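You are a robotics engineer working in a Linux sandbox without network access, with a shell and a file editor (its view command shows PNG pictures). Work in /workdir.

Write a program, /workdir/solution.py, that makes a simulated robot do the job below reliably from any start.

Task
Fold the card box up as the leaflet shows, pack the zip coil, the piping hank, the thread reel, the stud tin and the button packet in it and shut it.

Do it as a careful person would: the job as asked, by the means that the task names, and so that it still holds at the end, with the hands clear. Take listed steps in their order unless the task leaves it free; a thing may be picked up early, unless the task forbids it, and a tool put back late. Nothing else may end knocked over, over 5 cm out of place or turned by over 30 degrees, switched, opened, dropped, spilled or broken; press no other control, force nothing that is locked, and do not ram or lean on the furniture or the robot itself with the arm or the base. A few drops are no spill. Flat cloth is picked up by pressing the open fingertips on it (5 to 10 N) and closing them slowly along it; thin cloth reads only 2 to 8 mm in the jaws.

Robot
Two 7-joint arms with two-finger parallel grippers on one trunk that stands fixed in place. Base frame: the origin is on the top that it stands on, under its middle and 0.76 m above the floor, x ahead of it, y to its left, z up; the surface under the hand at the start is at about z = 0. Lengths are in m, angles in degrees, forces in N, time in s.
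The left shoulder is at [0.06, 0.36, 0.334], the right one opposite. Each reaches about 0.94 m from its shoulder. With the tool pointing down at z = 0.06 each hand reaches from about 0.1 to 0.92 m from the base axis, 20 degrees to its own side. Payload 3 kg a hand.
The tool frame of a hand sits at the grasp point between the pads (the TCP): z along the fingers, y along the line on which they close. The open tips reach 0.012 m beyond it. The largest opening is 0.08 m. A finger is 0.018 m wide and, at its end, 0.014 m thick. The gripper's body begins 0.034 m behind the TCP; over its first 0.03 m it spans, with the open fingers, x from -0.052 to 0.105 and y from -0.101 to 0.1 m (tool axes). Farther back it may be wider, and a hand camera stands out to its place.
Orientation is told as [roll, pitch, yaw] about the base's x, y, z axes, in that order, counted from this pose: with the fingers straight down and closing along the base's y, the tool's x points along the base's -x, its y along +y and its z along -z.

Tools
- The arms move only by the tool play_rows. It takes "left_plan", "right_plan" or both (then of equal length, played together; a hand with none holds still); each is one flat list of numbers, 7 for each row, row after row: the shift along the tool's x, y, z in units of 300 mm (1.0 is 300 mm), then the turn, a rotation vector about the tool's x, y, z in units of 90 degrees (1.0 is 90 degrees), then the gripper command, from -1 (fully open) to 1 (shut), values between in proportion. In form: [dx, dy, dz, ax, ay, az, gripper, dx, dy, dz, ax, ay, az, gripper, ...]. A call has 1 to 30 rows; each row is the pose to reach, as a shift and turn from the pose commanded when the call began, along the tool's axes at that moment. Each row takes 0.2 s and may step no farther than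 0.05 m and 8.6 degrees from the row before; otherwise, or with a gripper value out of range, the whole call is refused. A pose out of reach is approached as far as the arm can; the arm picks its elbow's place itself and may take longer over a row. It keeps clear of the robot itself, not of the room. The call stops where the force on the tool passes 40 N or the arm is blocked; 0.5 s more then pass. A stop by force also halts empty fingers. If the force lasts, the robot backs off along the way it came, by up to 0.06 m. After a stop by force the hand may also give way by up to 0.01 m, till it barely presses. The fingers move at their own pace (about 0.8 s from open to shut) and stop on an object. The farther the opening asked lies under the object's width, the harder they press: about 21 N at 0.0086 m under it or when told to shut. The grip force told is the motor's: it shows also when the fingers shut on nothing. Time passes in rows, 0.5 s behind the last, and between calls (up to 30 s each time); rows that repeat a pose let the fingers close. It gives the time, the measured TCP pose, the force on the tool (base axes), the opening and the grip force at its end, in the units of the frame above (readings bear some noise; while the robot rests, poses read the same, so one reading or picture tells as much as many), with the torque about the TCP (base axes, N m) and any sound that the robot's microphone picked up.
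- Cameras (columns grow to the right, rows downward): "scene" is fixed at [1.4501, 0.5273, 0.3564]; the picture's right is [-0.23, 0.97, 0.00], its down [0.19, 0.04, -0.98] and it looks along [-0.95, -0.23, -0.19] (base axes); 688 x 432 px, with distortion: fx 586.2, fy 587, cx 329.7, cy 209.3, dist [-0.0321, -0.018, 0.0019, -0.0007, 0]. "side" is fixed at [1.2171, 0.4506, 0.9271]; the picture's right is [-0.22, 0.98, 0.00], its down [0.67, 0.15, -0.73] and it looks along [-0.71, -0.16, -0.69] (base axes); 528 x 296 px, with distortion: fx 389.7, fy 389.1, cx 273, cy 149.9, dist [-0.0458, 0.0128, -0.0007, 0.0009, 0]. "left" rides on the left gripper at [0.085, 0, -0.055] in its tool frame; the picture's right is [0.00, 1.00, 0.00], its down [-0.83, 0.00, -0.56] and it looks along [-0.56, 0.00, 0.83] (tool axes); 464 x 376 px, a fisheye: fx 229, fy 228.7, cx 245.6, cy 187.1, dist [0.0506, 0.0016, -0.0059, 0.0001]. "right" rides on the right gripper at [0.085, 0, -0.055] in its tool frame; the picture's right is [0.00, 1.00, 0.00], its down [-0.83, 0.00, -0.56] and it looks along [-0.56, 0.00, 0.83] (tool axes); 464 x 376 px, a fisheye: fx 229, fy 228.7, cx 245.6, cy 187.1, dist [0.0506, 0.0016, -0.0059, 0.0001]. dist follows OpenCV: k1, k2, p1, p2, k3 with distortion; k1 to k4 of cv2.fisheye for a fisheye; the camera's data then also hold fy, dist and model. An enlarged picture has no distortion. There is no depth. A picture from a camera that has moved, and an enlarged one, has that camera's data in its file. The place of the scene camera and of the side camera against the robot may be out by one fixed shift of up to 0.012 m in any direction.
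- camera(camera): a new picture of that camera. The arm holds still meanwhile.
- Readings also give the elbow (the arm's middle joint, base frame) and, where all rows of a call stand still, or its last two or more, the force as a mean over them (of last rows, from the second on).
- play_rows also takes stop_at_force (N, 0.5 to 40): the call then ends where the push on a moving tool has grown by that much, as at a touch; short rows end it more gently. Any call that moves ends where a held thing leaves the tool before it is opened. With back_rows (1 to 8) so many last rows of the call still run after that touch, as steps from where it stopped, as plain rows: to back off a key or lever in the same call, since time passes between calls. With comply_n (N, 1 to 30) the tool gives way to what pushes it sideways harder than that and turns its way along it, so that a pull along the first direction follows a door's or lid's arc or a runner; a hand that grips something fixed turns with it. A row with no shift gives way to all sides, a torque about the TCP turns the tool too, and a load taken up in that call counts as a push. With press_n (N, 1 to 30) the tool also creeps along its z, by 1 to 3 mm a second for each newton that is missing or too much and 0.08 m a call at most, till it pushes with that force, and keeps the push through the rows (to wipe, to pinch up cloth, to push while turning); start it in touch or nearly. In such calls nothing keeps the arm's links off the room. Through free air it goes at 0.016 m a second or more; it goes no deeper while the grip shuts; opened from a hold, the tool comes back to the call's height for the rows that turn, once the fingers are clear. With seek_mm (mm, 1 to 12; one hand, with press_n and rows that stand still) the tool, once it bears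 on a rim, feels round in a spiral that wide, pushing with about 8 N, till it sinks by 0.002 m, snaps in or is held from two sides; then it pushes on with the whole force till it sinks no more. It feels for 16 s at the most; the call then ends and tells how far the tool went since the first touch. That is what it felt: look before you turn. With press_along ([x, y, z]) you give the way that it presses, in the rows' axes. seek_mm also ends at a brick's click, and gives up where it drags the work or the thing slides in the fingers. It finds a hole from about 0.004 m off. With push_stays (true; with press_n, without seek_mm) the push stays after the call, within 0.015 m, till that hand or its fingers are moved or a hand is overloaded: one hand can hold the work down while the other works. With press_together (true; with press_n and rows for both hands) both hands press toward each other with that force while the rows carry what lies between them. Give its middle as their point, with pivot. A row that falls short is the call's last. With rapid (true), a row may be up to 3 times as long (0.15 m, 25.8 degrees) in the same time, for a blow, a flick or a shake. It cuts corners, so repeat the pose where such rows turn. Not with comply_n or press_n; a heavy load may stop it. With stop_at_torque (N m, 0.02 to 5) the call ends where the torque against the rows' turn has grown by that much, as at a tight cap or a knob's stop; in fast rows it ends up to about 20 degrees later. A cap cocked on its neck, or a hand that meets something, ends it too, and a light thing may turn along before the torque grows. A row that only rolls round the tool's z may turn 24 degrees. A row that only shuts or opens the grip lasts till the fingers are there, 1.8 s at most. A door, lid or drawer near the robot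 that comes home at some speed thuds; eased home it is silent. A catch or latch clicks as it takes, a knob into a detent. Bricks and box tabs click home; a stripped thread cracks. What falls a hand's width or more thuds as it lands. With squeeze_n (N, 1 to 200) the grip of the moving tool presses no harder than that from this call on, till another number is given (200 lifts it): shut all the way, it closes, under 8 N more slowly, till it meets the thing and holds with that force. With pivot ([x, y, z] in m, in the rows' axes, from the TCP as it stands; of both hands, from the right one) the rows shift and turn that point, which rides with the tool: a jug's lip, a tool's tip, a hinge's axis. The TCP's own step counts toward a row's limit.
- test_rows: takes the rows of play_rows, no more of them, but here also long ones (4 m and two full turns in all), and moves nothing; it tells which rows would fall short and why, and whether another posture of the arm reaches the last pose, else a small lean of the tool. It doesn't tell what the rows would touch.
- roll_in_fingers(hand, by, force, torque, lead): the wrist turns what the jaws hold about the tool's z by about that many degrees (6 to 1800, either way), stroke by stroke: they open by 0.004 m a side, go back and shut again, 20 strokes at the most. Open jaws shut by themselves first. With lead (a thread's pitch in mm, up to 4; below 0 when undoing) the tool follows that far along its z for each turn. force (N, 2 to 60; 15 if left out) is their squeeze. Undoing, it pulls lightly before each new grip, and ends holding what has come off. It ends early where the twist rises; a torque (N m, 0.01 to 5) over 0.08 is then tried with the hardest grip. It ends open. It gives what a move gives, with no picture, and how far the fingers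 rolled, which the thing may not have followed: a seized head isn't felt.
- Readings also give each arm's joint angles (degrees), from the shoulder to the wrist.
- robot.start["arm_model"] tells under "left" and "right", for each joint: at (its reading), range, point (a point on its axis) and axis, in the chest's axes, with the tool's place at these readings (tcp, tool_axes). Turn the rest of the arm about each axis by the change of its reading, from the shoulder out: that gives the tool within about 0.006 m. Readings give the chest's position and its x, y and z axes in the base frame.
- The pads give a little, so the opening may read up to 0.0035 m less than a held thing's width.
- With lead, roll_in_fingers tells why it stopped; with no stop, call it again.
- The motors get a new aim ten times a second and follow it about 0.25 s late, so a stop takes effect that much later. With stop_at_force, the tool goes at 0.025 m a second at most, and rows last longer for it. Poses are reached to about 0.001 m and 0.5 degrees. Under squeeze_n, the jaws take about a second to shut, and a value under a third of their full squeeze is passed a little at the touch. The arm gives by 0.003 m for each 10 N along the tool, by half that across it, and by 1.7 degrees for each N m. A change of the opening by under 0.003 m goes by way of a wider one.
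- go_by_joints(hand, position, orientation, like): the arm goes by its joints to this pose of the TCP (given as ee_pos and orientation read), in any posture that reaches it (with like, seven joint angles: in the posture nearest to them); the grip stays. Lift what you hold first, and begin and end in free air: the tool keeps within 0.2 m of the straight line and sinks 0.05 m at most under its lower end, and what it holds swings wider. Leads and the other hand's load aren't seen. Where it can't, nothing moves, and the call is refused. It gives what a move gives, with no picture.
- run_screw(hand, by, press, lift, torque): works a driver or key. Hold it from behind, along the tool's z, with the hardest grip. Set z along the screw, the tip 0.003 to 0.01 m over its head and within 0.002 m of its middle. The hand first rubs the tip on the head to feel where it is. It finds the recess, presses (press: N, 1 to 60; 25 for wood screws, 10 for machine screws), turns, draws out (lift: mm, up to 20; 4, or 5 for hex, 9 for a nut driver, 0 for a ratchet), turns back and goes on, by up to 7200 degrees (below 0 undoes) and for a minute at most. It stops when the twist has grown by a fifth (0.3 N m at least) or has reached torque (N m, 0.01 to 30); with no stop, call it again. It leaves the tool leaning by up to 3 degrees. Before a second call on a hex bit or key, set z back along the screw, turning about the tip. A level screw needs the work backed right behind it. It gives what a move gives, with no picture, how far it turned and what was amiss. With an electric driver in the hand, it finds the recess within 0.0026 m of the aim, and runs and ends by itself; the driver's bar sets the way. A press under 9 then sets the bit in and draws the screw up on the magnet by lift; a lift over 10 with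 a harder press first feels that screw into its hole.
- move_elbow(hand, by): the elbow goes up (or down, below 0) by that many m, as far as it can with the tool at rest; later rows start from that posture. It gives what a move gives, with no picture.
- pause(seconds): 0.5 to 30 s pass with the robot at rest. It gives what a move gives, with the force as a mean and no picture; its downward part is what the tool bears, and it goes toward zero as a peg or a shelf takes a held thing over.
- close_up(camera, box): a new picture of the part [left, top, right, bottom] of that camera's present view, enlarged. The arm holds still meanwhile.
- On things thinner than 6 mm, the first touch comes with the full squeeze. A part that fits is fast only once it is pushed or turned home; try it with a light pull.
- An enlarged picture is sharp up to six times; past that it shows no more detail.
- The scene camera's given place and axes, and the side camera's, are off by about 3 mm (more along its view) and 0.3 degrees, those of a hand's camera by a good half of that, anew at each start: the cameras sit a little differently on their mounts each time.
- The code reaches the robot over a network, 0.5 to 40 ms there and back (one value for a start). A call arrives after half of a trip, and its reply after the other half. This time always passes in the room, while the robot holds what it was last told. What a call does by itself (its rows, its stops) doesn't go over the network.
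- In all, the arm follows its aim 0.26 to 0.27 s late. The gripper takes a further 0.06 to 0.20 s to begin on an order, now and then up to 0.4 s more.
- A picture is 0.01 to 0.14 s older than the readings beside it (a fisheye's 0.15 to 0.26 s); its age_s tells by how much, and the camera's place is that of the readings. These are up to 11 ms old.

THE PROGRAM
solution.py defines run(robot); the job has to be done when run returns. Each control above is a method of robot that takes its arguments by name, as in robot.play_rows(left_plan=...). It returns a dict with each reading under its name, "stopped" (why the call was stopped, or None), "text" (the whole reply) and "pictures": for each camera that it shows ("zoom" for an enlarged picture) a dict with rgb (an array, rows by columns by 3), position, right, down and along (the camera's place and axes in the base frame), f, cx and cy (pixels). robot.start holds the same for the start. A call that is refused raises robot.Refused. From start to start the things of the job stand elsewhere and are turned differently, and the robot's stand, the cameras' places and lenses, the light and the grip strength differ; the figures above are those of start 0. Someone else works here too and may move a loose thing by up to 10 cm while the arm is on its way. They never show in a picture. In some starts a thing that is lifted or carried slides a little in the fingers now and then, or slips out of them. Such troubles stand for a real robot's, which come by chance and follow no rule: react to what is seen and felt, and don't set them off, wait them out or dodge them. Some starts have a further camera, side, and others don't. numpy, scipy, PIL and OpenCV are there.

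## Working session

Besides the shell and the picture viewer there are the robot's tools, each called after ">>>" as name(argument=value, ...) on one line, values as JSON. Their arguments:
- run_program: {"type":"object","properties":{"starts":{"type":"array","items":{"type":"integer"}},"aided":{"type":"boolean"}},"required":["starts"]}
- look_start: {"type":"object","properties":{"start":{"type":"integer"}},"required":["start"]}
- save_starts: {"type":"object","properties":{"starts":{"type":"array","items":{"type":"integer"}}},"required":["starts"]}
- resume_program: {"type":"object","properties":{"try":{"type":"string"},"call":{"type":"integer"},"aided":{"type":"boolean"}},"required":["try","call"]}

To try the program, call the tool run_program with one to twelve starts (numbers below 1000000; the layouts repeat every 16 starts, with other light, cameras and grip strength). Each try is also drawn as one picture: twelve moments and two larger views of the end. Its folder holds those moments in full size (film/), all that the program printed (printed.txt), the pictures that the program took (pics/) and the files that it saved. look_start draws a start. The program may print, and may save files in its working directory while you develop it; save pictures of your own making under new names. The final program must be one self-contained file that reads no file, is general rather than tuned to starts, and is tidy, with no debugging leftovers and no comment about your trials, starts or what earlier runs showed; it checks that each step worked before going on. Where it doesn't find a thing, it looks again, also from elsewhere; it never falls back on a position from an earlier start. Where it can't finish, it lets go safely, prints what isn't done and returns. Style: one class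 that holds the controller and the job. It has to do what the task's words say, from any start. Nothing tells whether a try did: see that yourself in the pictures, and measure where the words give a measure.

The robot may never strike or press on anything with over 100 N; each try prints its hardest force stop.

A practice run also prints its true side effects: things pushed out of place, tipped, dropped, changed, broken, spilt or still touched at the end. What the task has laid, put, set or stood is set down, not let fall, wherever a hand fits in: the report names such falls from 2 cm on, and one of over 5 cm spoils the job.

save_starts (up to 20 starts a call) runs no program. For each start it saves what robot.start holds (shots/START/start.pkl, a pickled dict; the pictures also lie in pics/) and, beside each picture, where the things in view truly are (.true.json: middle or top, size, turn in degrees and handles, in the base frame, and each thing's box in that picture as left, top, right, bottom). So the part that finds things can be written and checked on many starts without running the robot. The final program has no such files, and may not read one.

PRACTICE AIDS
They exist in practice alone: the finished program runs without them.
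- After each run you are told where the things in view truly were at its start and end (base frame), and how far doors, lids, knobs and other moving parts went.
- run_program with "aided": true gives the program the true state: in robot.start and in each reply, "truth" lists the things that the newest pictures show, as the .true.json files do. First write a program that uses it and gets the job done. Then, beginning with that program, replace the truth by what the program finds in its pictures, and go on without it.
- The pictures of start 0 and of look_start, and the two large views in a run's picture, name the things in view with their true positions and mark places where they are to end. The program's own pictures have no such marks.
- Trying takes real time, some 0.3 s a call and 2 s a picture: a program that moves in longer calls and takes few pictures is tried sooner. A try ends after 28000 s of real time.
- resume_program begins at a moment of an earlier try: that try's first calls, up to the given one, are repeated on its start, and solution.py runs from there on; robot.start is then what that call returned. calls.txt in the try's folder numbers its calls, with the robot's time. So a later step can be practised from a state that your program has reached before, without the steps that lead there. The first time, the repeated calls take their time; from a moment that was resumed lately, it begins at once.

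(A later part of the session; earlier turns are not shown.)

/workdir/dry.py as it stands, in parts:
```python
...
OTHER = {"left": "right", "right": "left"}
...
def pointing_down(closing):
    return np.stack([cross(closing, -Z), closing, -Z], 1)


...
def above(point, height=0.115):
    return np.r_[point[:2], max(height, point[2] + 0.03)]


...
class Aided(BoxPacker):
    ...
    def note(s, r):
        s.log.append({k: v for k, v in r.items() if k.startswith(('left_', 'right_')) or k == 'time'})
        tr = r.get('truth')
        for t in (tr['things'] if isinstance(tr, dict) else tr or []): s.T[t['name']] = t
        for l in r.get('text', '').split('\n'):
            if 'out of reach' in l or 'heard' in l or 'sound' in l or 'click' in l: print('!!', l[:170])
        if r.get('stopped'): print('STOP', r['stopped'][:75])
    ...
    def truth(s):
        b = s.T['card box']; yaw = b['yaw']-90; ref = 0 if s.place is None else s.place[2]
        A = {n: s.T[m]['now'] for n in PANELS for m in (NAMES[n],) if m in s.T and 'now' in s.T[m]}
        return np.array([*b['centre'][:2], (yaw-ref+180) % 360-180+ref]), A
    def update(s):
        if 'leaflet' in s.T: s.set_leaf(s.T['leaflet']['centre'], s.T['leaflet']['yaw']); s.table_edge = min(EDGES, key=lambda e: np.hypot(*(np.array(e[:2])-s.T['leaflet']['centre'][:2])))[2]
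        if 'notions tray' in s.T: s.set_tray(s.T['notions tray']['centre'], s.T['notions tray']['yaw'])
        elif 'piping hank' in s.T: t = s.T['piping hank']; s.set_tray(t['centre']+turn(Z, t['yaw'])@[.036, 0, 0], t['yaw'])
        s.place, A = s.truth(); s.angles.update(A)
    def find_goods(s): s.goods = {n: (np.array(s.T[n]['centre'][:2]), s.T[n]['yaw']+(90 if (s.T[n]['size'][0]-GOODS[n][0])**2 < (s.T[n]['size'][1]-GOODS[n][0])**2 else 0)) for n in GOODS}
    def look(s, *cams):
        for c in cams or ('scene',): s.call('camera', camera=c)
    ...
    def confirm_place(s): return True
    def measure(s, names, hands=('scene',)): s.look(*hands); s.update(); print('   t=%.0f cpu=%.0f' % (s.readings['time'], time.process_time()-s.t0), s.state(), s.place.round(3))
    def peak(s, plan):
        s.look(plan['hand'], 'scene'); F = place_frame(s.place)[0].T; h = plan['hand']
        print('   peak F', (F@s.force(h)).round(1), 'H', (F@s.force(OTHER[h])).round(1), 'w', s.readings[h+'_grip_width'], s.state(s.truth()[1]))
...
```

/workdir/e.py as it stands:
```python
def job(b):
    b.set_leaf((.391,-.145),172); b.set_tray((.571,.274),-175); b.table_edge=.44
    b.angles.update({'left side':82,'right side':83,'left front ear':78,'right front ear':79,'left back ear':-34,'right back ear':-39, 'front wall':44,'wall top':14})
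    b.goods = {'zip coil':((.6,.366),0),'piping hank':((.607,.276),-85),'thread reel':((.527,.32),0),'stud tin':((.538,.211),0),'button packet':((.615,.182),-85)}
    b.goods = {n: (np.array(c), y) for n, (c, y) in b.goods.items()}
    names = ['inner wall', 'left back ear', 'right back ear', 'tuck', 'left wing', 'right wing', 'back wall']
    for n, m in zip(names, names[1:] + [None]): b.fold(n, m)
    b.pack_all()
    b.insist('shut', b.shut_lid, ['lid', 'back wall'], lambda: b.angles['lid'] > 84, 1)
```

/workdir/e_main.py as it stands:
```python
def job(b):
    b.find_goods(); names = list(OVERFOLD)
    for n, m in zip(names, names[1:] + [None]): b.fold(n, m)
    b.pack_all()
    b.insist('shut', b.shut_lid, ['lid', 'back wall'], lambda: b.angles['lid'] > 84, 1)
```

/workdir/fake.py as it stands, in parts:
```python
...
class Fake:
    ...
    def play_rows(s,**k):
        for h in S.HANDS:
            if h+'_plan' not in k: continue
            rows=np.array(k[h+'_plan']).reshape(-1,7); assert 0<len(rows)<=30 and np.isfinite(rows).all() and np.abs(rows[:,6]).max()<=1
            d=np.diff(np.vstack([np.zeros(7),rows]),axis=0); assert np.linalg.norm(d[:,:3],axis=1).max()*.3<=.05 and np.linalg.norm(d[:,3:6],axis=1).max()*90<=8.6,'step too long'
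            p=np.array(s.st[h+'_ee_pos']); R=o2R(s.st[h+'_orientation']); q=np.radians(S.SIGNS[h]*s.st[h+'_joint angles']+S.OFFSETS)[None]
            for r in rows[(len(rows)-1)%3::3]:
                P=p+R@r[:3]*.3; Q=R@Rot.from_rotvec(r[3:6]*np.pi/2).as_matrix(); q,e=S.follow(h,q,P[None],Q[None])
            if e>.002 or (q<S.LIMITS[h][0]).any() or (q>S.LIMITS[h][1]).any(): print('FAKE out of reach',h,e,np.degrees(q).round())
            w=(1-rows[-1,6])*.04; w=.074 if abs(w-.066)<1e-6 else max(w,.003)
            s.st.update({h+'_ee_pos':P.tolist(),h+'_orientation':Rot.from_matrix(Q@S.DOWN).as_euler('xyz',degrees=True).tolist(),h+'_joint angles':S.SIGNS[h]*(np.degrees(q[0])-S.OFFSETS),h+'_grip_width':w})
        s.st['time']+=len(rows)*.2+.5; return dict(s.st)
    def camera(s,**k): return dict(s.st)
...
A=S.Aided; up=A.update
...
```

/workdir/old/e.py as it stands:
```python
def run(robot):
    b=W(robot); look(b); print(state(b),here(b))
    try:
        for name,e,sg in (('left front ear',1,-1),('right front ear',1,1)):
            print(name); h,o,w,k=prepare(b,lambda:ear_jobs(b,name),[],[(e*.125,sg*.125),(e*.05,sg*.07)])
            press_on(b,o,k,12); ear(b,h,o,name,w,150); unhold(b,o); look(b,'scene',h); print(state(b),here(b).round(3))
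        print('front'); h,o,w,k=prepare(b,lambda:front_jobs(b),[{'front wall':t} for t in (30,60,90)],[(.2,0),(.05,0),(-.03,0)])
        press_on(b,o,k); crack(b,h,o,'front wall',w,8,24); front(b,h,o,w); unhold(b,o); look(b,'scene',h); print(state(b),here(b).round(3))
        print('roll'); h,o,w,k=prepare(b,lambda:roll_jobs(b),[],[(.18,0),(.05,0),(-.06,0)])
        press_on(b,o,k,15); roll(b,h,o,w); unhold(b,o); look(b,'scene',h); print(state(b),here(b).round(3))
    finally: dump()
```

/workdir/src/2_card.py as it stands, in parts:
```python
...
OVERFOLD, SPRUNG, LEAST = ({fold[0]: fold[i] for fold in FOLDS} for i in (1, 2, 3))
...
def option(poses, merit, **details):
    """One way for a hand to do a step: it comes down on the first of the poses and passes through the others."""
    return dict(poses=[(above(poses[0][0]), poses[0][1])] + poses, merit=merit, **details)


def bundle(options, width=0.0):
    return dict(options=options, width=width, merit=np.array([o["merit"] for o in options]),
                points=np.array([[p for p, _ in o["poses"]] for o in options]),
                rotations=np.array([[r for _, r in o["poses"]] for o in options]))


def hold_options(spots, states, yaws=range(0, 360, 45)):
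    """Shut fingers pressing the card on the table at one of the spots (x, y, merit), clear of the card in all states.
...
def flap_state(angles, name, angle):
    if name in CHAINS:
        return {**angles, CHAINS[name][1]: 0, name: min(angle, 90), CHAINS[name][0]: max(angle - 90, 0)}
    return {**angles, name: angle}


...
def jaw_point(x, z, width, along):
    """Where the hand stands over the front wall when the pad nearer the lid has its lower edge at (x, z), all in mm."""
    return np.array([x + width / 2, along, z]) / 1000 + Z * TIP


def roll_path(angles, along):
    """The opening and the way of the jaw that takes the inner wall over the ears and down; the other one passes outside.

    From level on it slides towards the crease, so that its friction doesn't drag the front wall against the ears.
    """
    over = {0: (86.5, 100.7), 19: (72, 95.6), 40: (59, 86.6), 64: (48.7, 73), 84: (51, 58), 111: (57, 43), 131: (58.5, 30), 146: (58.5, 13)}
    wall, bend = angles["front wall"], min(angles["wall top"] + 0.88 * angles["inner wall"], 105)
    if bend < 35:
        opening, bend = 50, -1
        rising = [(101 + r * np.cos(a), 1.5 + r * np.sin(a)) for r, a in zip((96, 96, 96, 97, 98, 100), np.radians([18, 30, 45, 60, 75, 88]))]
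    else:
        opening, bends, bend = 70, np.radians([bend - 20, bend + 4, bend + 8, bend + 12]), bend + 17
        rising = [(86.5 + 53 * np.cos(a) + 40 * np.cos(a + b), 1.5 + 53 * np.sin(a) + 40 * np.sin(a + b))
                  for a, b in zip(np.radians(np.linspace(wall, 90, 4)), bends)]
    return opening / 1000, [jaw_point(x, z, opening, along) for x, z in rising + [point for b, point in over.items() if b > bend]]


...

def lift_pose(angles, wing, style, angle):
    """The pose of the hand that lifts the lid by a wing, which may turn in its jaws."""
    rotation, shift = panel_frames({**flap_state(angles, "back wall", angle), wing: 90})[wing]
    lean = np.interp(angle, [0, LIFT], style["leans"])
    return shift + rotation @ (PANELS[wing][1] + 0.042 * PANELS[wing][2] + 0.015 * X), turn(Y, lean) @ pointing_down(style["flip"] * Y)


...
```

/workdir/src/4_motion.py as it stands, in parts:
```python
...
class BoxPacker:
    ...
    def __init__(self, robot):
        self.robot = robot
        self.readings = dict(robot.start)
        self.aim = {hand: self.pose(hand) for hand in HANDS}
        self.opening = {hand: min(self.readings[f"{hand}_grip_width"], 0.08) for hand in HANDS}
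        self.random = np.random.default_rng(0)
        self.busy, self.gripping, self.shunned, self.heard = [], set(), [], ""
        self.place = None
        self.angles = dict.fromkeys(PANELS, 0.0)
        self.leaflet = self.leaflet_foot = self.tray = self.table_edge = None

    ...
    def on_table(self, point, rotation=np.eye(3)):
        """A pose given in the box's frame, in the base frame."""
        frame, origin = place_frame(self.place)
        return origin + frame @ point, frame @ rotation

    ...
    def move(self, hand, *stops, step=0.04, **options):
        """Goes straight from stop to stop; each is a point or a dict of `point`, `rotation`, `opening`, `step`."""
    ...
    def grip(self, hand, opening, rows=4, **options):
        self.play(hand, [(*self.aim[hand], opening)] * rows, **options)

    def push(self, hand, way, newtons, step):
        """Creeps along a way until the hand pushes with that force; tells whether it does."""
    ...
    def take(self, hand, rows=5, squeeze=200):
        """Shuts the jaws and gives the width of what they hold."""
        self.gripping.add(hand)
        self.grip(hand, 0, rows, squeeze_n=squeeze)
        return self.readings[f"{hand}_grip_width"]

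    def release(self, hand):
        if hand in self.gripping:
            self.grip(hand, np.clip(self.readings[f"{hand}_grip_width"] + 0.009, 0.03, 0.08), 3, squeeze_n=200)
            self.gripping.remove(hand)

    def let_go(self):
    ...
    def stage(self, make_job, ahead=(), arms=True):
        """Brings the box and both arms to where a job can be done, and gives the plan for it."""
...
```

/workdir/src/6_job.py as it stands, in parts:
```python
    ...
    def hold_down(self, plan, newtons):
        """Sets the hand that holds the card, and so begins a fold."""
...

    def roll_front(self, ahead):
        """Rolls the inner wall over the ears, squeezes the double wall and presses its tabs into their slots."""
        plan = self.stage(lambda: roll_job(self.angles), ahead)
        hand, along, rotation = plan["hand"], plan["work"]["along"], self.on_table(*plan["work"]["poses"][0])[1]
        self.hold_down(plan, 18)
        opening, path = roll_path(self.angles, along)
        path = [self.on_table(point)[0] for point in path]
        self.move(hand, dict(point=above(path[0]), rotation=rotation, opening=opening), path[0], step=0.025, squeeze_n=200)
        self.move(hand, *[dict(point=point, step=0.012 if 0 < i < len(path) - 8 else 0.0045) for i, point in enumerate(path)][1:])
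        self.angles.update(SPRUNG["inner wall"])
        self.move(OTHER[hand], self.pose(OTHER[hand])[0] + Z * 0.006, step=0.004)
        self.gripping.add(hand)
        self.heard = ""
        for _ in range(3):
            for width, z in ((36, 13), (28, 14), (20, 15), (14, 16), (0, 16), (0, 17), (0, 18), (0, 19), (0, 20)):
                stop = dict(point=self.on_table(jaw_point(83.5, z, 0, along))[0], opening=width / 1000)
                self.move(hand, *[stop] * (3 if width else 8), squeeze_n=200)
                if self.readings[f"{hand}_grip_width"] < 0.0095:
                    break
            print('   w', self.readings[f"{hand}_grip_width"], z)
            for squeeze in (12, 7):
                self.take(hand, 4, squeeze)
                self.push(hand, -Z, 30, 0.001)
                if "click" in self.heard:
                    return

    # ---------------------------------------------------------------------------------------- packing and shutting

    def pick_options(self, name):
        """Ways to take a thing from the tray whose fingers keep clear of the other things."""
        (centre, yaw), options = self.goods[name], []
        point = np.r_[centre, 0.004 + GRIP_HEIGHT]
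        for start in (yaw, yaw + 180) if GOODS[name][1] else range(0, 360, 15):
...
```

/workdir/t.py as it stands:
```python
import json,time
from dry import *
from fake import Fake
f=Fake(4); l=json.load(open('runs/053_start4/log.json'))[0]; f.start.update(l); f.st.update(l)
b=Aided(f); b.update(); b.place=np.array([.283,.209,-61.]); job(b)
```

View /workdir/w/m.png

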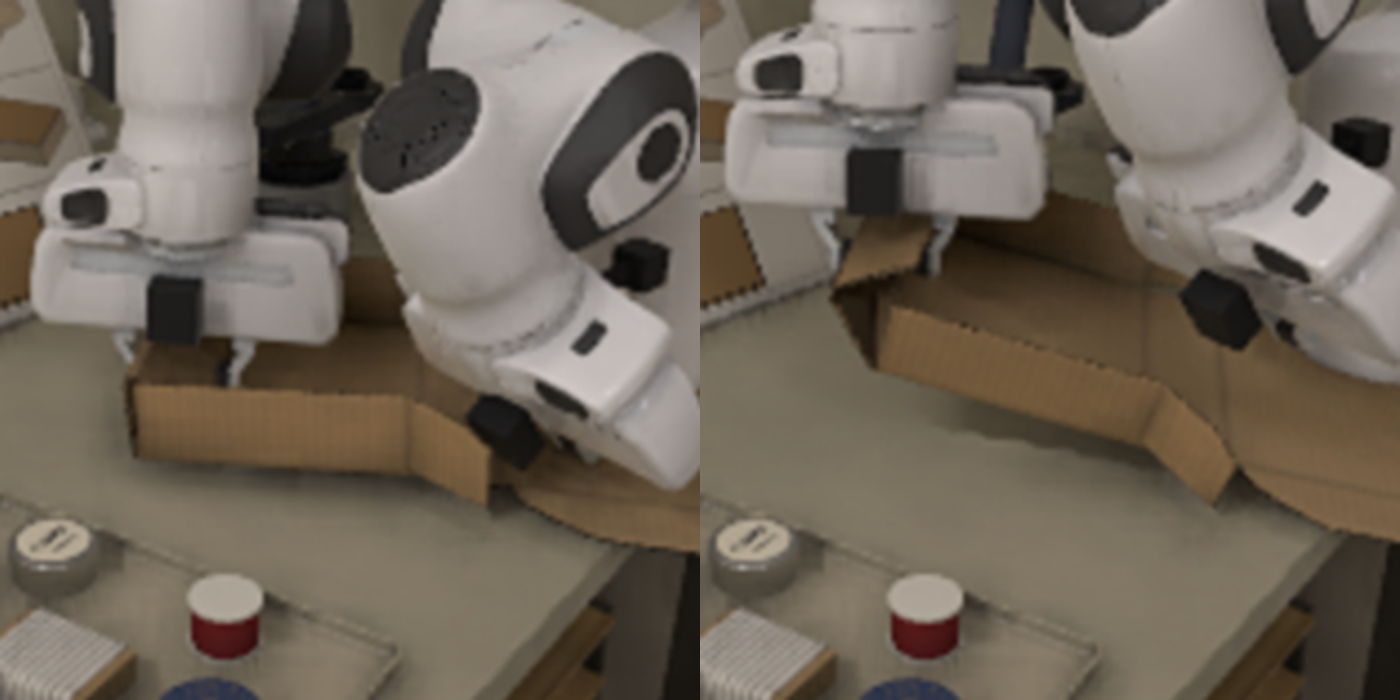

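```bash
cd /workdir; export OMP_NUM_THREADS=1 OPENBLAS_NUM_THREADS=1; python3 - <<'E'
p='src/2_card.py'; s=open(p).read()
a=s.index('def roll_path'); b=s.index('def lift_pose')
s=s[:a]+'''def roll_path(angles):
    """The way (x, z, opening) of the jaw that takes the inner wall over the ears and down.

    Up to level it slides towards the crease, so that its friction doesn't drag the front wall against the ears. From there
    on the other jaw backs the front wall, or the inner wall would wedge between the two.
    """
    over = {0: (86.5, 100.7, 50), 19: (72, 95.6, 50), 40: (59, 86.6, 50), 64: (48.7, 73, 50), 84: (51, 58, 50), 123: (53, 50, 44),
            124: (56, 43, 37), 131: (60, 30, 32), 155: (66, 20, 25), 166: (72, 14, 19)}
    wall, bend = angles["front wall"], min(angles["wall top"] + 0.88 * angles["inner wall"], 105)
    if bend < 35:
        arc = zip((96, 96, 96, 97, 98, 100), np.radians([18, 30, 45, 60, 75, 88]))
        return [(101 + r * np.cos(a), 1.5 + r * np.sin(a), 50) for r, a in arc] + list(over.values())
    arc = zip(np.radians(np.linspace(wall, 90, 4)), np.radians(bend + np.array([-20, 4, 8, 12])))
    return ([(86.5 + 53 * np.cos(a) + 40 * np.cos(a + b), 1.5 + 53 * np.sin(a) + 40 * np.sin(a + b), 50) for a, b in arc]
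            + [stop for reached, stop in over.items() if reached > bend + 17])


def roll_job(angles):
    path = roll_path(angles)
    options = [option([(jaw_point(*path[i * (len(path) - 1) // 3], along), pointing_down(flip * X)) for i in range(4)],
                      -abs(along) * 0.0001, along=along) for flip in (1, -1) for along in (-20, 0, 20)]
    state = flap_state(angles, "front wall", 180)
    spots = [(x, y, 0.05 * x - 0.1 * abs(y)) for x in (-0.17, -0.115, -0.065) for y in (-0.06, 0, 0.06)]
    return dict(pairs=[(bundle(options, 0.05), hold_options(spots, [state]))], states=[state])


'''+s[b:]
open(p,'w').write(s)
p='src/6_job.py'; s=open(p).read()
a=s.index('    def roll_front'); b=s.index('    # ---------------------------------------------------------------------------------------- packing')
s=s[:a]+'''    def roll_front(self, ahead):
        """Rolls the inner wall over the ears, squeezes the double wall and presses its tabs into their slots."""
        plan = self.stage(lambda: roll_job(self.angles), ahead)
        hand, rotation = plan["hand"], self.on_table(*plan["work"]["poses"][0])[1]

        def stop(x, z, width, step=0.0045):
            return dict(point=self.on_table(jaw_point(x, z, width, plan["work"]["along"]))[0], opening=width / 1000, step=step)

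        self.hold_down(plan, 18)
        first, *path = [stop(x, z, width, 0.012 if x > 90 else 0.0045) for x, z, width in roll_path(self.angles)]
        self.move(hand, dict(first, point=above(first["point"]), rotation=rotation, step=0.04), dict(first, step=0.025), squeeze_n=200)
        self.gripping[hand], self.heard = 0.08, ""
        self.move(hand, *path)
        self.peak(plan)
        self.move(OTHER[hand], self.aim[OTHER[hand]][0] + Z * 0.003, step=0.002)
        for _ in range(2):
            for width, z in ((14, 15), (0, 16), (0, 17), (0, 18), (0, 19), (0, 20)):
                self.move(hand, *[stop(84.5 - width / 2, z, width)] * (3 if width else 8), squeeze_n=200)
                if self.readings[f"{hand}_grip_width"] < 0.0095:
                    break
            else:
                return
            print('   w', self.readings[f"{hand}_grip_width"], z)
            self.angles.update(SPRUNG["inner wall"])
            for squeeze in (12, 7):
                self.grip(hand, 0, 4, squeeze_n=squeeze)
                self.push(hand, -Z, 30, 0.001)
                if "click" in self.heard:
                    self.gripping[hand] = 0.03
                    return

'''+s[b:]
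s=s.replace("self.gripping.remove(hand)","del self.gripping[hand]")
open(p,'w').write(s)
p='src/4_motion.py'; s=open(p).read()
s=s.replace("self.busy, self.gripping, self.shunned, self.heard = [], set(), [], \"\"","self.busy, self.gripping, self.shunned, self.heard = [], {}, [], \"\"")
s=s.replace('''        self.gripping.add(hand)
        self.grip(hand, 0, rows, squeeze_n=squeeze)
        return self.readings[f"{hand}_grip_width"]
''','''        self.gripping[hand] = 0.08
        self.grip(hand, 0, rows, squeeze_n=squeeze)
        self.gripping[hand] = np.clip(self.readings[f"{hand}_grip_width"] + 0.009, 0.03, 0.08)
        return self.readings[f"{hand}_grip_width"]
''')
s=s.replace('''            self.grip(hand, np.clip(self.readings[f"{hand}_grip_width"] + 0.009, 0.03, 0.08), 3, squeeze_n=200)
            self.gripping.remove(hand)
''','''            self.grip(hand, self.gripping[hand], 3, squeeze_n=200)
            del self.gripping[hand]
''').replace("self.gripping.add(hand)","self.gripping[hand] = 0.08")
open(p,'w').write(s)
p='aid.py'; s=open(p).read()
s=s.replace("s.place, A = s.truth(); s.angles.update(A)","s.place, A = s.truth(); s.angles.update({n: a for n, a in A.items() if n in names or abs(a) > 6})").replace("def update(s):","def update(s, names=()):").replace("s.look(*hands); s.update(); print('   t=","s.look(*hands); s.update(names); print('   t=")
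open(p,'w').write(s)
p='fake.py'; s=open(p).read()
s=s.replace("def update(s):","def update(s,names=()):")
s=s.replace("        s.st['time']+=len(rows)*.2+.5; return dict(s.st)","        s.st['time']+=len(rows)*.2+.5; return dict(s.st,text='heard: click' if k.get('squeeze_n')==12 and w<.01 and len(rows)==4 else '')")
open(p,'w').write(s)
p='aid.py'; s=open(p).read()
s=s.replace("if 'out of reach' in l or 'heard' in l or 'sound' in l or 'click' in l: print","if 'out of reach' in l or 'heard' in l and l != 'heard: click': print")
open(p,'w').write(s)
E
cat src/[1-8]*.py aid.py e.py > dry.py; timeout 12 python3 -u t.py 2>&1 | head -12; ./mk.sh e.py
```

```text
fold the inner wall
  right works, clear 0.010 [ 0.  0. 90.] hold [-0.17   0.06   0.018] [ 0. 35. 45.]
   w 0.003 16
   t=273 cpu=2 [  0.283   0.209 -61.   ]
fold the left back ear
  slide [  0.283   0.209 -61.   ] -> [  0.36   0.1  -78.  ] room 0.023 cpu=5
   at [  0.36   0.1  -78.  ]
  right works, clear 0.015 [  -4.    3. -146.] hold [-0.22   0.07   0.018] [  0.  35. 120.]
   crimp 0.003
   t=321 cpu=6 [  0.36   0.1  -78.  ]
fold the right back ear
```

>>> resume_program(try="runs/047_start4", call=115, aided=true)

```text
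start 4: the program crashed; ended at 946 s after 361 calls; force stops 1, the hardest at 45 N; side effects: pressed on wally+ with the arm or base; picture: runs/060_start4/film.png
truly, at the start (base frame, m): card box middle [0.279, 0.179, 0.002], turned 112.0 degrees; zip coil middle [0.6, 0.366, 0.017], turned -175.0 degrees; card box inside top [0.278, 0.178, 0.003], turned 112.0 degrees; piping hank middle [0.607, 0.276, 0.016], turned -175.0 degrees; thread reel middle [0.527, 0.32, 0.018], turned -175.0 degrees; stud tin middle [0.538, 0.211, 0.015], turned -175.0 degrees; button packet middle [0.615, 0.182, 0.016], turned -175.0 degrees; card box right front ear middle [0.335, 0.34, 0.002], turned to -0.0 degrees (shut 90.0, open 0.0); card box inner wall middle [0.439, 0.245, 0.002], turned to -0.0 degrees (shut 90.0, open 0.0); card box wall top middle [0.412, 0.233, 0.002], turned to -0.0 degrees (shut 90.0, open 0.0); card box front wall middle [0.384, 0.222, 0.002], turned to -0.0 degrees (shut 90.0, open 0.0); card box right side middle [0.231, 0.297, 0.002], turned to 0.0 degrees (shut 90.0, open 0.0); leaflet middle [0.391, -0.145, 0.133], turned 172.0 degrees; card box left front ear middle [0.432, 0.103, 0.002], turned to -0.0 degrees (shut 90.0, open 0.0); notions tray middle [0.571, 0.274, 0.006], turned -175.0 degrees; iron heat dial middle [0.92, -0.035, 0.087], turned to 0.0 degrees (shut 0.0, open 270.0)
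truly, at the end (base frame, m): card box middle [0.36, 0.22, 0.002], turned 0.0 degrees; zip coil middle [0.313, 0.18, 0.016], turned -175.0 degrees; card box inside top [0.36, 0.222, 0.003], turned 0.0 degrees; piping hank middle [0.313, 0.256, 0.015], turned 180.0 degrees; thread reel middle [0.372, 0.222, 0.017], turned -86.0 degrees; stud tin middle [0.402, 0.178, 0.014], turned 155.0 degrees; button packet middle [0.401, 0.266, 0.015], turned 180.0 degrees; card box left side middle [0.258, 0.22, 0.028], turned to 89.9 degrees (shut 90.0, open 0.0); card box wall top middle [0.36, 0.137, 0.055], turned to 83.0 degrees (shut 90.0, open 0.0); card box inner wall middle [0.36, 0.14, 0.029], turned to 96.2 degrees (shut 90.0, open 0.0); card box front wall middle [0.36, 0.133, 0.028], turned to 89.5 degrees (shut 90.0, open 0.0); card box left back ear middle [0.287, 0.3, 0.028], turned to 96.2 degrees (shut 90.0, open 0.0); card box right front ear middle [0.432, 0.137, 0.028], turned to 89.6 degrees (shut 90.0, open 0.0); card box back wall middle [0.36, 0.332, 0.009], turned to 16.9 degrees (shut 90.0, open 0.0); card box right side middle [0.461, 0.22, 0.028], turned to 89.9 degrees (shut 90.0, open 0.0); card box right back ear middle [0.432, 0.3, 0.028], turned to 96.0 degrees (shut 90.0, open 0.0)
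truly, parts that move: card box right front ear turns from 90 (shut) to 0 (open) degrees: -0 at the start, -0 to 105.5 on the way, 89.6 at the end; card box inner wall turns from 90 (shut) to 0 (open) degrees: -0 at the start, -0 to 109.1 on the way, 96.2 at the end; card box wall top turns from 90 (shut) to 0 (open) degrees: -0 at the start, -0 to 97.3 on the way, 83 at the end; card box front wall turns from 90 (shut) to 0 (open) degrees: -0 at the start, -0 to 92 on the way, 89.5 at the end; card box right side turns from 90 (shut) to 0 (open) degrees: 0 at the start, 0 to 91.5 on the way, 89.9 at the end; card box left front ear turns from 90 (shut) to 0 (open) degrees: -0 at the start, -0 to 103.7 on the way, 89.6 at the end; iron heat dial turns from 0 (shut) to 270 (open) degrees: 0 at the start, 0 to 0 on the way, 0 at the end; card box right back ear turns from 90 (shut) to 0 (open) degrees: -38.7 at the start, -41.2 to 172 on the way, 96 at the end
0 WT:83 IW:96 BW:17 tuck:91 LS:90 LW:89 LFE:90 LBE:96 RS:90 RW:90 RFE:90 RBE:96 [  0.347   0.224 -96.   ]
pack the piping hank
  left works, clear 0.018 [-19.   0.   0.]
   grip 0.0517 [-0.1  0.5  0.3]
   tilt 19.0 carried 0.0517 [-0.4  0.2  0. ]
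   set 0.0517 [0.1 0.9 2.2]
   t=888 cpu=53 FW:90 WT:83 IW:96 BW:17 tuck:91 LS:90 LW:89 LFE:90 LBE:96 RS:90 RW:90 RFE:90 RBE:96 [  0.347   0.224 -96.   ]
pack the zip coil
  left works, clear 0.018 [-10.   0.   0.]
   grip 0.0498 [-0.4 -0.3 -0.3]
   tilt 10.0 carried 0.0498 [-0.1 -0.7 -1.1]
   set 0.0498 [-0.6 -0.5  4.5]
   t=903 cpu=53 FW:90 WT:83 IW:96 BW:17 tuck:91 LS:90 LW:89 LFE:90 LBE:96 RS:90 RW:90 RFE:90 RBE:96 [  0.347   0.224 -96.   ]
pack the button packet
  left works, clear 0.018 [0. 0. 0.]
   grip 0.0544 [ 0.2 -0.1  0.5]
   tilt 0.0 carried 0.0544 [-0.1 -0.9  0. ]
   set 0.0544 [-0.2 -0.3  0.8]
   t=918 cpu=54 FW:90 WT:83 IW:96 BW:17 tuck:91 LS:90 LW:89 LFE:90 LBE:96 RS:90 RW:90 RFE:90 RBE:96 [  0.347   0.224 -96.   ]
pack the stud tin
  left works, clear 0.018 [0. 0. 0.]
   grip 0.0481 [ 0.3  0.1 -0.8]
   tilt 0.0 carried 0.0481 [-0.5  0.6  0.1]
   set 0.0481 [ 0.5  0.9 -1.2]
   t=933 cpu=54 FW:90 WT:83 IW:96 BW:17 tuck:91 LS:90 LW:89 LFE:90 LBE:96 RS:90 RW:90 RFE:90 RBE:96 [  0.347   0.224 -96.   ]
shut
  slide [  0.347   0.224 -96.   ] -> [  0.36   0.22 -90.  ] room 0.020 cpu=56
   at [  0.36   0.22 -90.  ]
Traceback (most recent call last):
  File "solution.py", line 1362, in run
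    try: b.locate_box(); print(b.state()); job(b)
                                           ~~~^^^
  File "solution.py", line 1372, in job
    b.insist('shut', b.shut_lid, ['lid', 'back wall'], lambda: b.angles['lid'] > 84, 1)
    ~~~~~~~~^^^^^^^^^^^^^^^^^^^^^^^^^^^^^^^^^^^^^^^^^^^^^^^^^^^^^^^^^^^^^^^^^^^^^^^^^^^
  File "solution.py", line 1303, in insist
    work()
    ~~~~^^
  File "solution.py", line 1280, in shut_lid
    plan = self.stage(lambda: shut_job(self.angles))
  File "solution.py", line 1357, in stage
    p = super().stage(*a); ori = lambda R: Rotation.from_matrix(R@DOWN).as_euler('xyz', degrees=True).round()
  File "solution.py", line 1085, in stage
    raise RuntimeError("no place was found at which both hands reach the box")
RuntimeError: no place was found at which both hands reach the box
```

```bash
cd /workdir; ls; wc -l src/*.py aid.py e.py e_main.py; cat runs/060_start4/printed.txt | cut -c1-220
```

```text
aid.py
cam.py
dry.py
dryall.sh
drysum.sh
e.py
e_main.py
fail.pkl
fake.py
fake2.py
gj.json
kin.py
last.sh
lay.py
lg.py
lib.py
log.json
mk.sh
mkf.sh
mont.py
old
ops.py
pics
plan.py
runs
scan.py
scan2.py
scan3.py
shots
solution.py
src
start0
t.py
t2.py
w
  226 src/1_arm.py
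  380 src/2_card.py
  479 src/4_motion.py
  229 src/6_job.py
    2 src/9_run.py
   49 aid.py
    9 e.py
    5 e_main.py
 1379 total
   at [  0.283   0.209 -61.   ]
FW:44 WT:14 LFE:78 RS:83 RFE:79 RBE:-39
fold the inner wall
  right works, clear 0.010 [ 0.  0. 90.] hold [-0.17   0.06   0.018] [ 0. 35. 45.]
STOP stopped in row 12 (right hand): the force on the tool passed its limit at 4
   t=270 cpu=3 FW:50 WT:37 IW:12 LS:82 LFE:85 LBE:-34 RS:83 RFE:85 RBE:-39 [  0.282   0.211 -61.   ]
fold the inner wall
  right works, clear 0.010 [ 0.  0. 90.] hold [-0.17   0.06   0.018] [ 0. 35. 45.]
   peak F [-1.2 -6.8 22. ] H [-0.5 -2.8 18.6] w 0.0212 FW:90 WT:97 IW:61 LS:82 LFE:90 LBE:-34 RS:87 RFE:90 RBE:-41
   t=304 cpu=3 FW:51 WT:55 IW:42 LS:82 LFE:87 LBE:-34 RS:87 RFE:86 RBE:-39 [  0.283   0.211 -61.   ]
fold the inner wall
  right works, clear 0.010 [ 0.  0. 90.] hold [-0.17   0.06   0.018] [ 0. 35. 45.]
   peak F [-3.8 -2.9 11.4] H [-2.3 -4.  27.8] w 0.0207 FW:89 WT:91 IW:72 LS:82 LFE:90 LBE:-34 RS:87 RFE:90 RBE:-40
   w 0.0091 20
!! heard: click, click
   t=346 cpu=4 FW:90 WT:83 IW:96 LS:82 LFE:90 LBE:-34 RS:87 RFE:90 RBE:-39 [  0.284   0.211 -61.   ]
fold the left back ear
  slide [  0.284   0.211 -61.   ] -> [  0.36   0.1  -78.  ] room 0.022 cpu=8
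   at [  0.356   0.099 -78.   ]
  right works, clear 0.018 [  -4.    3. -146.] hold [-0.22   0.07   0.018] [  0.  35. 120.]
   crimp 0.0085
   t=405 cpu=9 FW:90 WT:83 IW:96 LS:89 LFE:90 LBE:98 RS:89 RFE:90 RBE:-39 [  0.355   0.099 -78.   ]
fold the right back ear
  slide [  0.355   0.099 -78.   ] -> [ 0.39  0.1  -6.  ] room 0.011 cpu=14
   at [ 0.391  0.101 -6.   ]
  left works, clear 0.009 [ -4.  11. -40.] hold [-0.216 -0.07   0.018] [  0.  20. 180.]
   crimp 0.0081
   t=463 cpu=14 FW:90 WT:83 IW:96 LS:89 LFE:90 LBE:97 RS:90 RFE:90 RBE:96 [ 0.392  0.103 -6.   ]
fold the tuck
  slide [ 0.392  0.103 -6.   ] -> [ 0.36  0.43 84.  ] room 0.008 cpu=21
   at [ 0.361  0.431 84.   ]
  right works, clear 0.012 [0. 0. 0.] hold [-0.159 -0.035  0.015] [  0.   0. 180.]
   crack 15.3
   t=516 cpu=24 FW:90 WT:83 IW:96 tuck:11 LS:89 LFE:90 LBE:97 RS:90 RFE:90 RBE:96 [ 0.363  0.433 84.   ]
   peak F [-0.1  1.8  6.8] H [ 4.5  2.5 26.1] w 0.0 FW:90 WT:83 IW:96 tuck:167 LS:89 LFE:90 LBE:97 RS:90 RFE:90 RBE:96
   t=543 cpu=24 FW:90 WT:83 IW:96 tuck:91 LS:89 LFE:90 LBE:97 RS:90 RFE:90 RBE:96 [ 0.363  0.433 84.   ]
fold the left wing
  slide [ 0.363  0.433 84.   ] -> [ 0.345  0.31  84.   ] room 0.010 cpu=37
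   at [ 0.355  0.383 84.   ]
   at [ 0.345  0.31  84.   ]
  right works, clear 0.011 [ 0.  0. 90.] hold [-0.249  0.064  0.018] [-14.   0. -90.]
   crack 0.5
   t=627 cpu=41 FW:90 WT:83 IW:96 tuck:91 LS:90 LW:9 LFE:90 LBE:97 RS:90 RFE:90 RBE:96 [ 0.346  0.309 84.   ]
   peak F [-0.9  2.6  7.5] H [-0.1  3.3 27.1] w 0.0001 FW:90 WT:83 IW:96 tuck:91 LS:90 LW:165 LFE:90 LBE:97 RS:90 RFE:90 RBE:96
   t=651 cpu=41 FW:90 WT:83 IW:96 tuck:91 LS:90 LW:90 LFE:90 LBE:97 RS:90 RFE:90 RBE:96 [ 0.346  0.309 84.   ]
fold the right wing
STOP stopped (left hand): the arm was blocked (upper arm on something outside); 
  right works, clear 0.010 [ -8.   0. -90.] hold [-0.234 -0.064  0.018] [14.  0. 90.]
   crack 10.4
   t=692 cpu=44 FW:90 WT:83 IW:96 tuck:91 LS:90 LW:89 LFE:90 LBE:97 RS:90 RW:10 RFE:90 RBE:96 [ 0.347  0.308 84.   ]
   peak F [-1.4 -2.3  6.5] H [ 2.1 -3.6 25.2] w 0.0001 FW:90 WT:83 IW:96 tuck:91 LS:89 LW:89 LFE:90 LBE:97 RS:90 RW:172 RFE:90 RBE:96
   t=716 cpu=44 FW:90 WT:83 IW:96 tuck:91 LS:89 LW:89 LFE:90 LBE:97 RS:90 RW:94 RFE:90 RBE:96 [ 0.347  0.308 84.   ]
fold the back wall
  right works, clear 0.005 [  0. -15.   0.] hold [ 0.01  -0.102  0.043] [  0. -30. 180.]
   peak F [-1.9 -1.3 -1.8] H [ 0.   1.8 18.8] w 0.0026 FW:90 WT:83 IW:96 lid:7 tuck:91 LS:90 LW:90 LFE:90 LBE:97 RS:90 RW:94 RFE:90 RBE:96
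   t=748 cpu=44 FW:90 WT:83 IW:96 lid:-1 tuck:91 LS:90 LW:90 LFE:90 LBE:97 RS:90 RW:94 RFE:90 RBE:96 [ 0.347  0.308 84.   ]
fold the back wall
  right works, clear 0.005 [  0. -15.   0.] hold [ 0.01  -0.102  0.043] [  0. -30. 180.]
   peak F [-3.3 -1.2 -2.4] H [-0.6  3.6 19.5] w 0.0029 FW:90 WT:83 IW:96 lid:-6 tuck:91 LS:89 LW:90 LFE:90 LBE:97 RS:90 RW:94 RFE:90 RBE:96
   t=775 cpu=45 FW:90 WT:83 IW:96 tuck:91 LS:89 LW:90 LFE:90 LBE:97 RS:90 RW:94 RFE:90 RBE:96 [ 0.348  0.309 84.   ]
fold the back wall
  slide [ 0.348  0.309 84.   ] -> [  0.345   0.22  -96.   ] room 0.003 cpu=51
   at [ 0.341  0.207 11.   ]
   at [  0.345   0.221 -96.   ]
  left works, clear 0.016 [  0. -19.   0.] hold [-0.015  0.102  0.043] [  0. -15. 180.]
   peak F [-0.5  2.4 -5.7] H [ 1.4 -0.7 20.7] w 0.0027 FW:90 WT:83 IW:96 BW:53 lid:-2 tuck:91 LS:90 LW:89 LFE:90 LBE:97 RS:90 RW:91 RFE:90 RBE:96
   t=850 cpu=52 FW:90 WT:83 IW:96 BW:53 tuck:91 LS:90 LW:89 LFE:90 LBE:97 RS:90 RW:90 RFE:90 RBE:96 [  0.347   0.224 -96.   ]
pack the thread reel
  left works, clear 0.017 [0. 0. 0.]
   grip 0.0374 [-0.4 -0.3  0.1]
   tilt 0.0 carried 0.0374 [ 0.3 -0.3 -0.2]
   set 0.0374 [0.4 0.1 2.1]
   t=873 cpu=52 FW:90 WT:83 IW:96 BW:17 tuck:91 LS:90 LW:89 LFE:90 LBE:96 RS:90 RW:90 RFE:90 RBE:96 [  0.347   0.224 -96.   ]
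pack the piping hank
  left works, clear 0.018 [-19.   0.   0.]
   grip 0.0517 [-0.1  0.5  0.3]
   tilt 19.0 carried 0.0517 [-0.4  0.2  0. ]
   set 0.0517 [0.1 0.9 2.2]
   t=888 cpu=53 FW:90 WT:83 IW:96 BW:17 tuck:91 LS:90 LW:89 LFE:90 LBE:96 RS:90 RW:90 RFE:90 RBE:96 [  0.347   0.224 -96.   ]
pack the zip coil
  left works, clear 0.018 [-10.   0.   0.]
   grip 0.0498 [-0.4 -0.3 -0.3]
   tilt 10.0 carried 0.0498 [-0.1 -0.7 -1.1]
   set 0.0498 [-0.6 -0.5  4.5]
   t=903 cpu=53 FW:90 WT:83 IW:96 BW:17 tuck:91 LS:90 LW:89 LFE:90 LBE:96 RS:90 RW:90 RFE:90 RBE:96 [  0.347   0.224 -96.   ]
pack the button packet
  left works, clear 0.018 [0. 0. 0.]
   grip 0.0544 [ 0.2 -0.1  0.5]
   tilt 0.0 carried 0.0544 [-0.1 -0.9  0. ]
   set 0.0544 [-0.2 -0.3  0.8]
   t=918 cpu=54 FW:90 WT:83 IW:96 BW:17 tuck:91 LS:90 LW:89 LFE:90 LBE:96 RS:90 RW:90 RFE:90 RBE:96 [  0.347   0.224 -96.   ]
pack the stud tin
  left works, clear 0.018 [0. 0. 0.]
   grip 0.0481 [ 0.3  0.1 -0.8]
   tilt 0.0 carried 0.0481 [-0.5  0.6  0.1]
   set 0.0481 [ 0.5  0.9 -1.2]
   t=933 cpu=54 FW:90 WT:83 IW:96 BW:17 tuck:91 LS:90 LW:89 LFE:90 LBE:96 RS:90 RW:90 RFE:90 RBE:96 [  0.347   0.224 -96.   ]
shut
  slide [  0.347   0.224 -96.   ] -> [  0.36   0.22 -90.  ] room 0.020 cpu=56
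   at [  0.36   0.22 -90.  ]
Traceback (most recent call last):
  File "solution.py", line 1362, in run
    try: b.locate_box(); print(b.state()); job(b)
                                           ~~~^^^
  File "solution.py", line 1372, in job
    b.insist('shut', b.shut_lid, ['lid', 'back wall'], lambda: b.angles['lid'] > 84, 1)
    ~~~~~~~~^^^^^^^^^^^^^^^^^^^^^^^^^^^^^^^^^^^^^^^^^^^^^^^^^^^^^^^^^^^^^^^^^^^^^^^^^^^
  File "solution.py", line 1303, in insist
    work()
    ~~~~^^
  File "solution.py", line 1280, in shut_lid
    plan = self.stage(lambda: shut_job(self.angles))
  File "solution.py", line 1357, in stage
    p = super().stage(*a); ori = lambda R: Rotation.from_matrix(R@DOWN).as_euler('xyz', degrees=True).round()
  File "solution.py", line 1085, in stage
    raise RuntimeError("no place was found at which both hands reach the box")
RuntimeError: no place was found at which both hands reach the box
```

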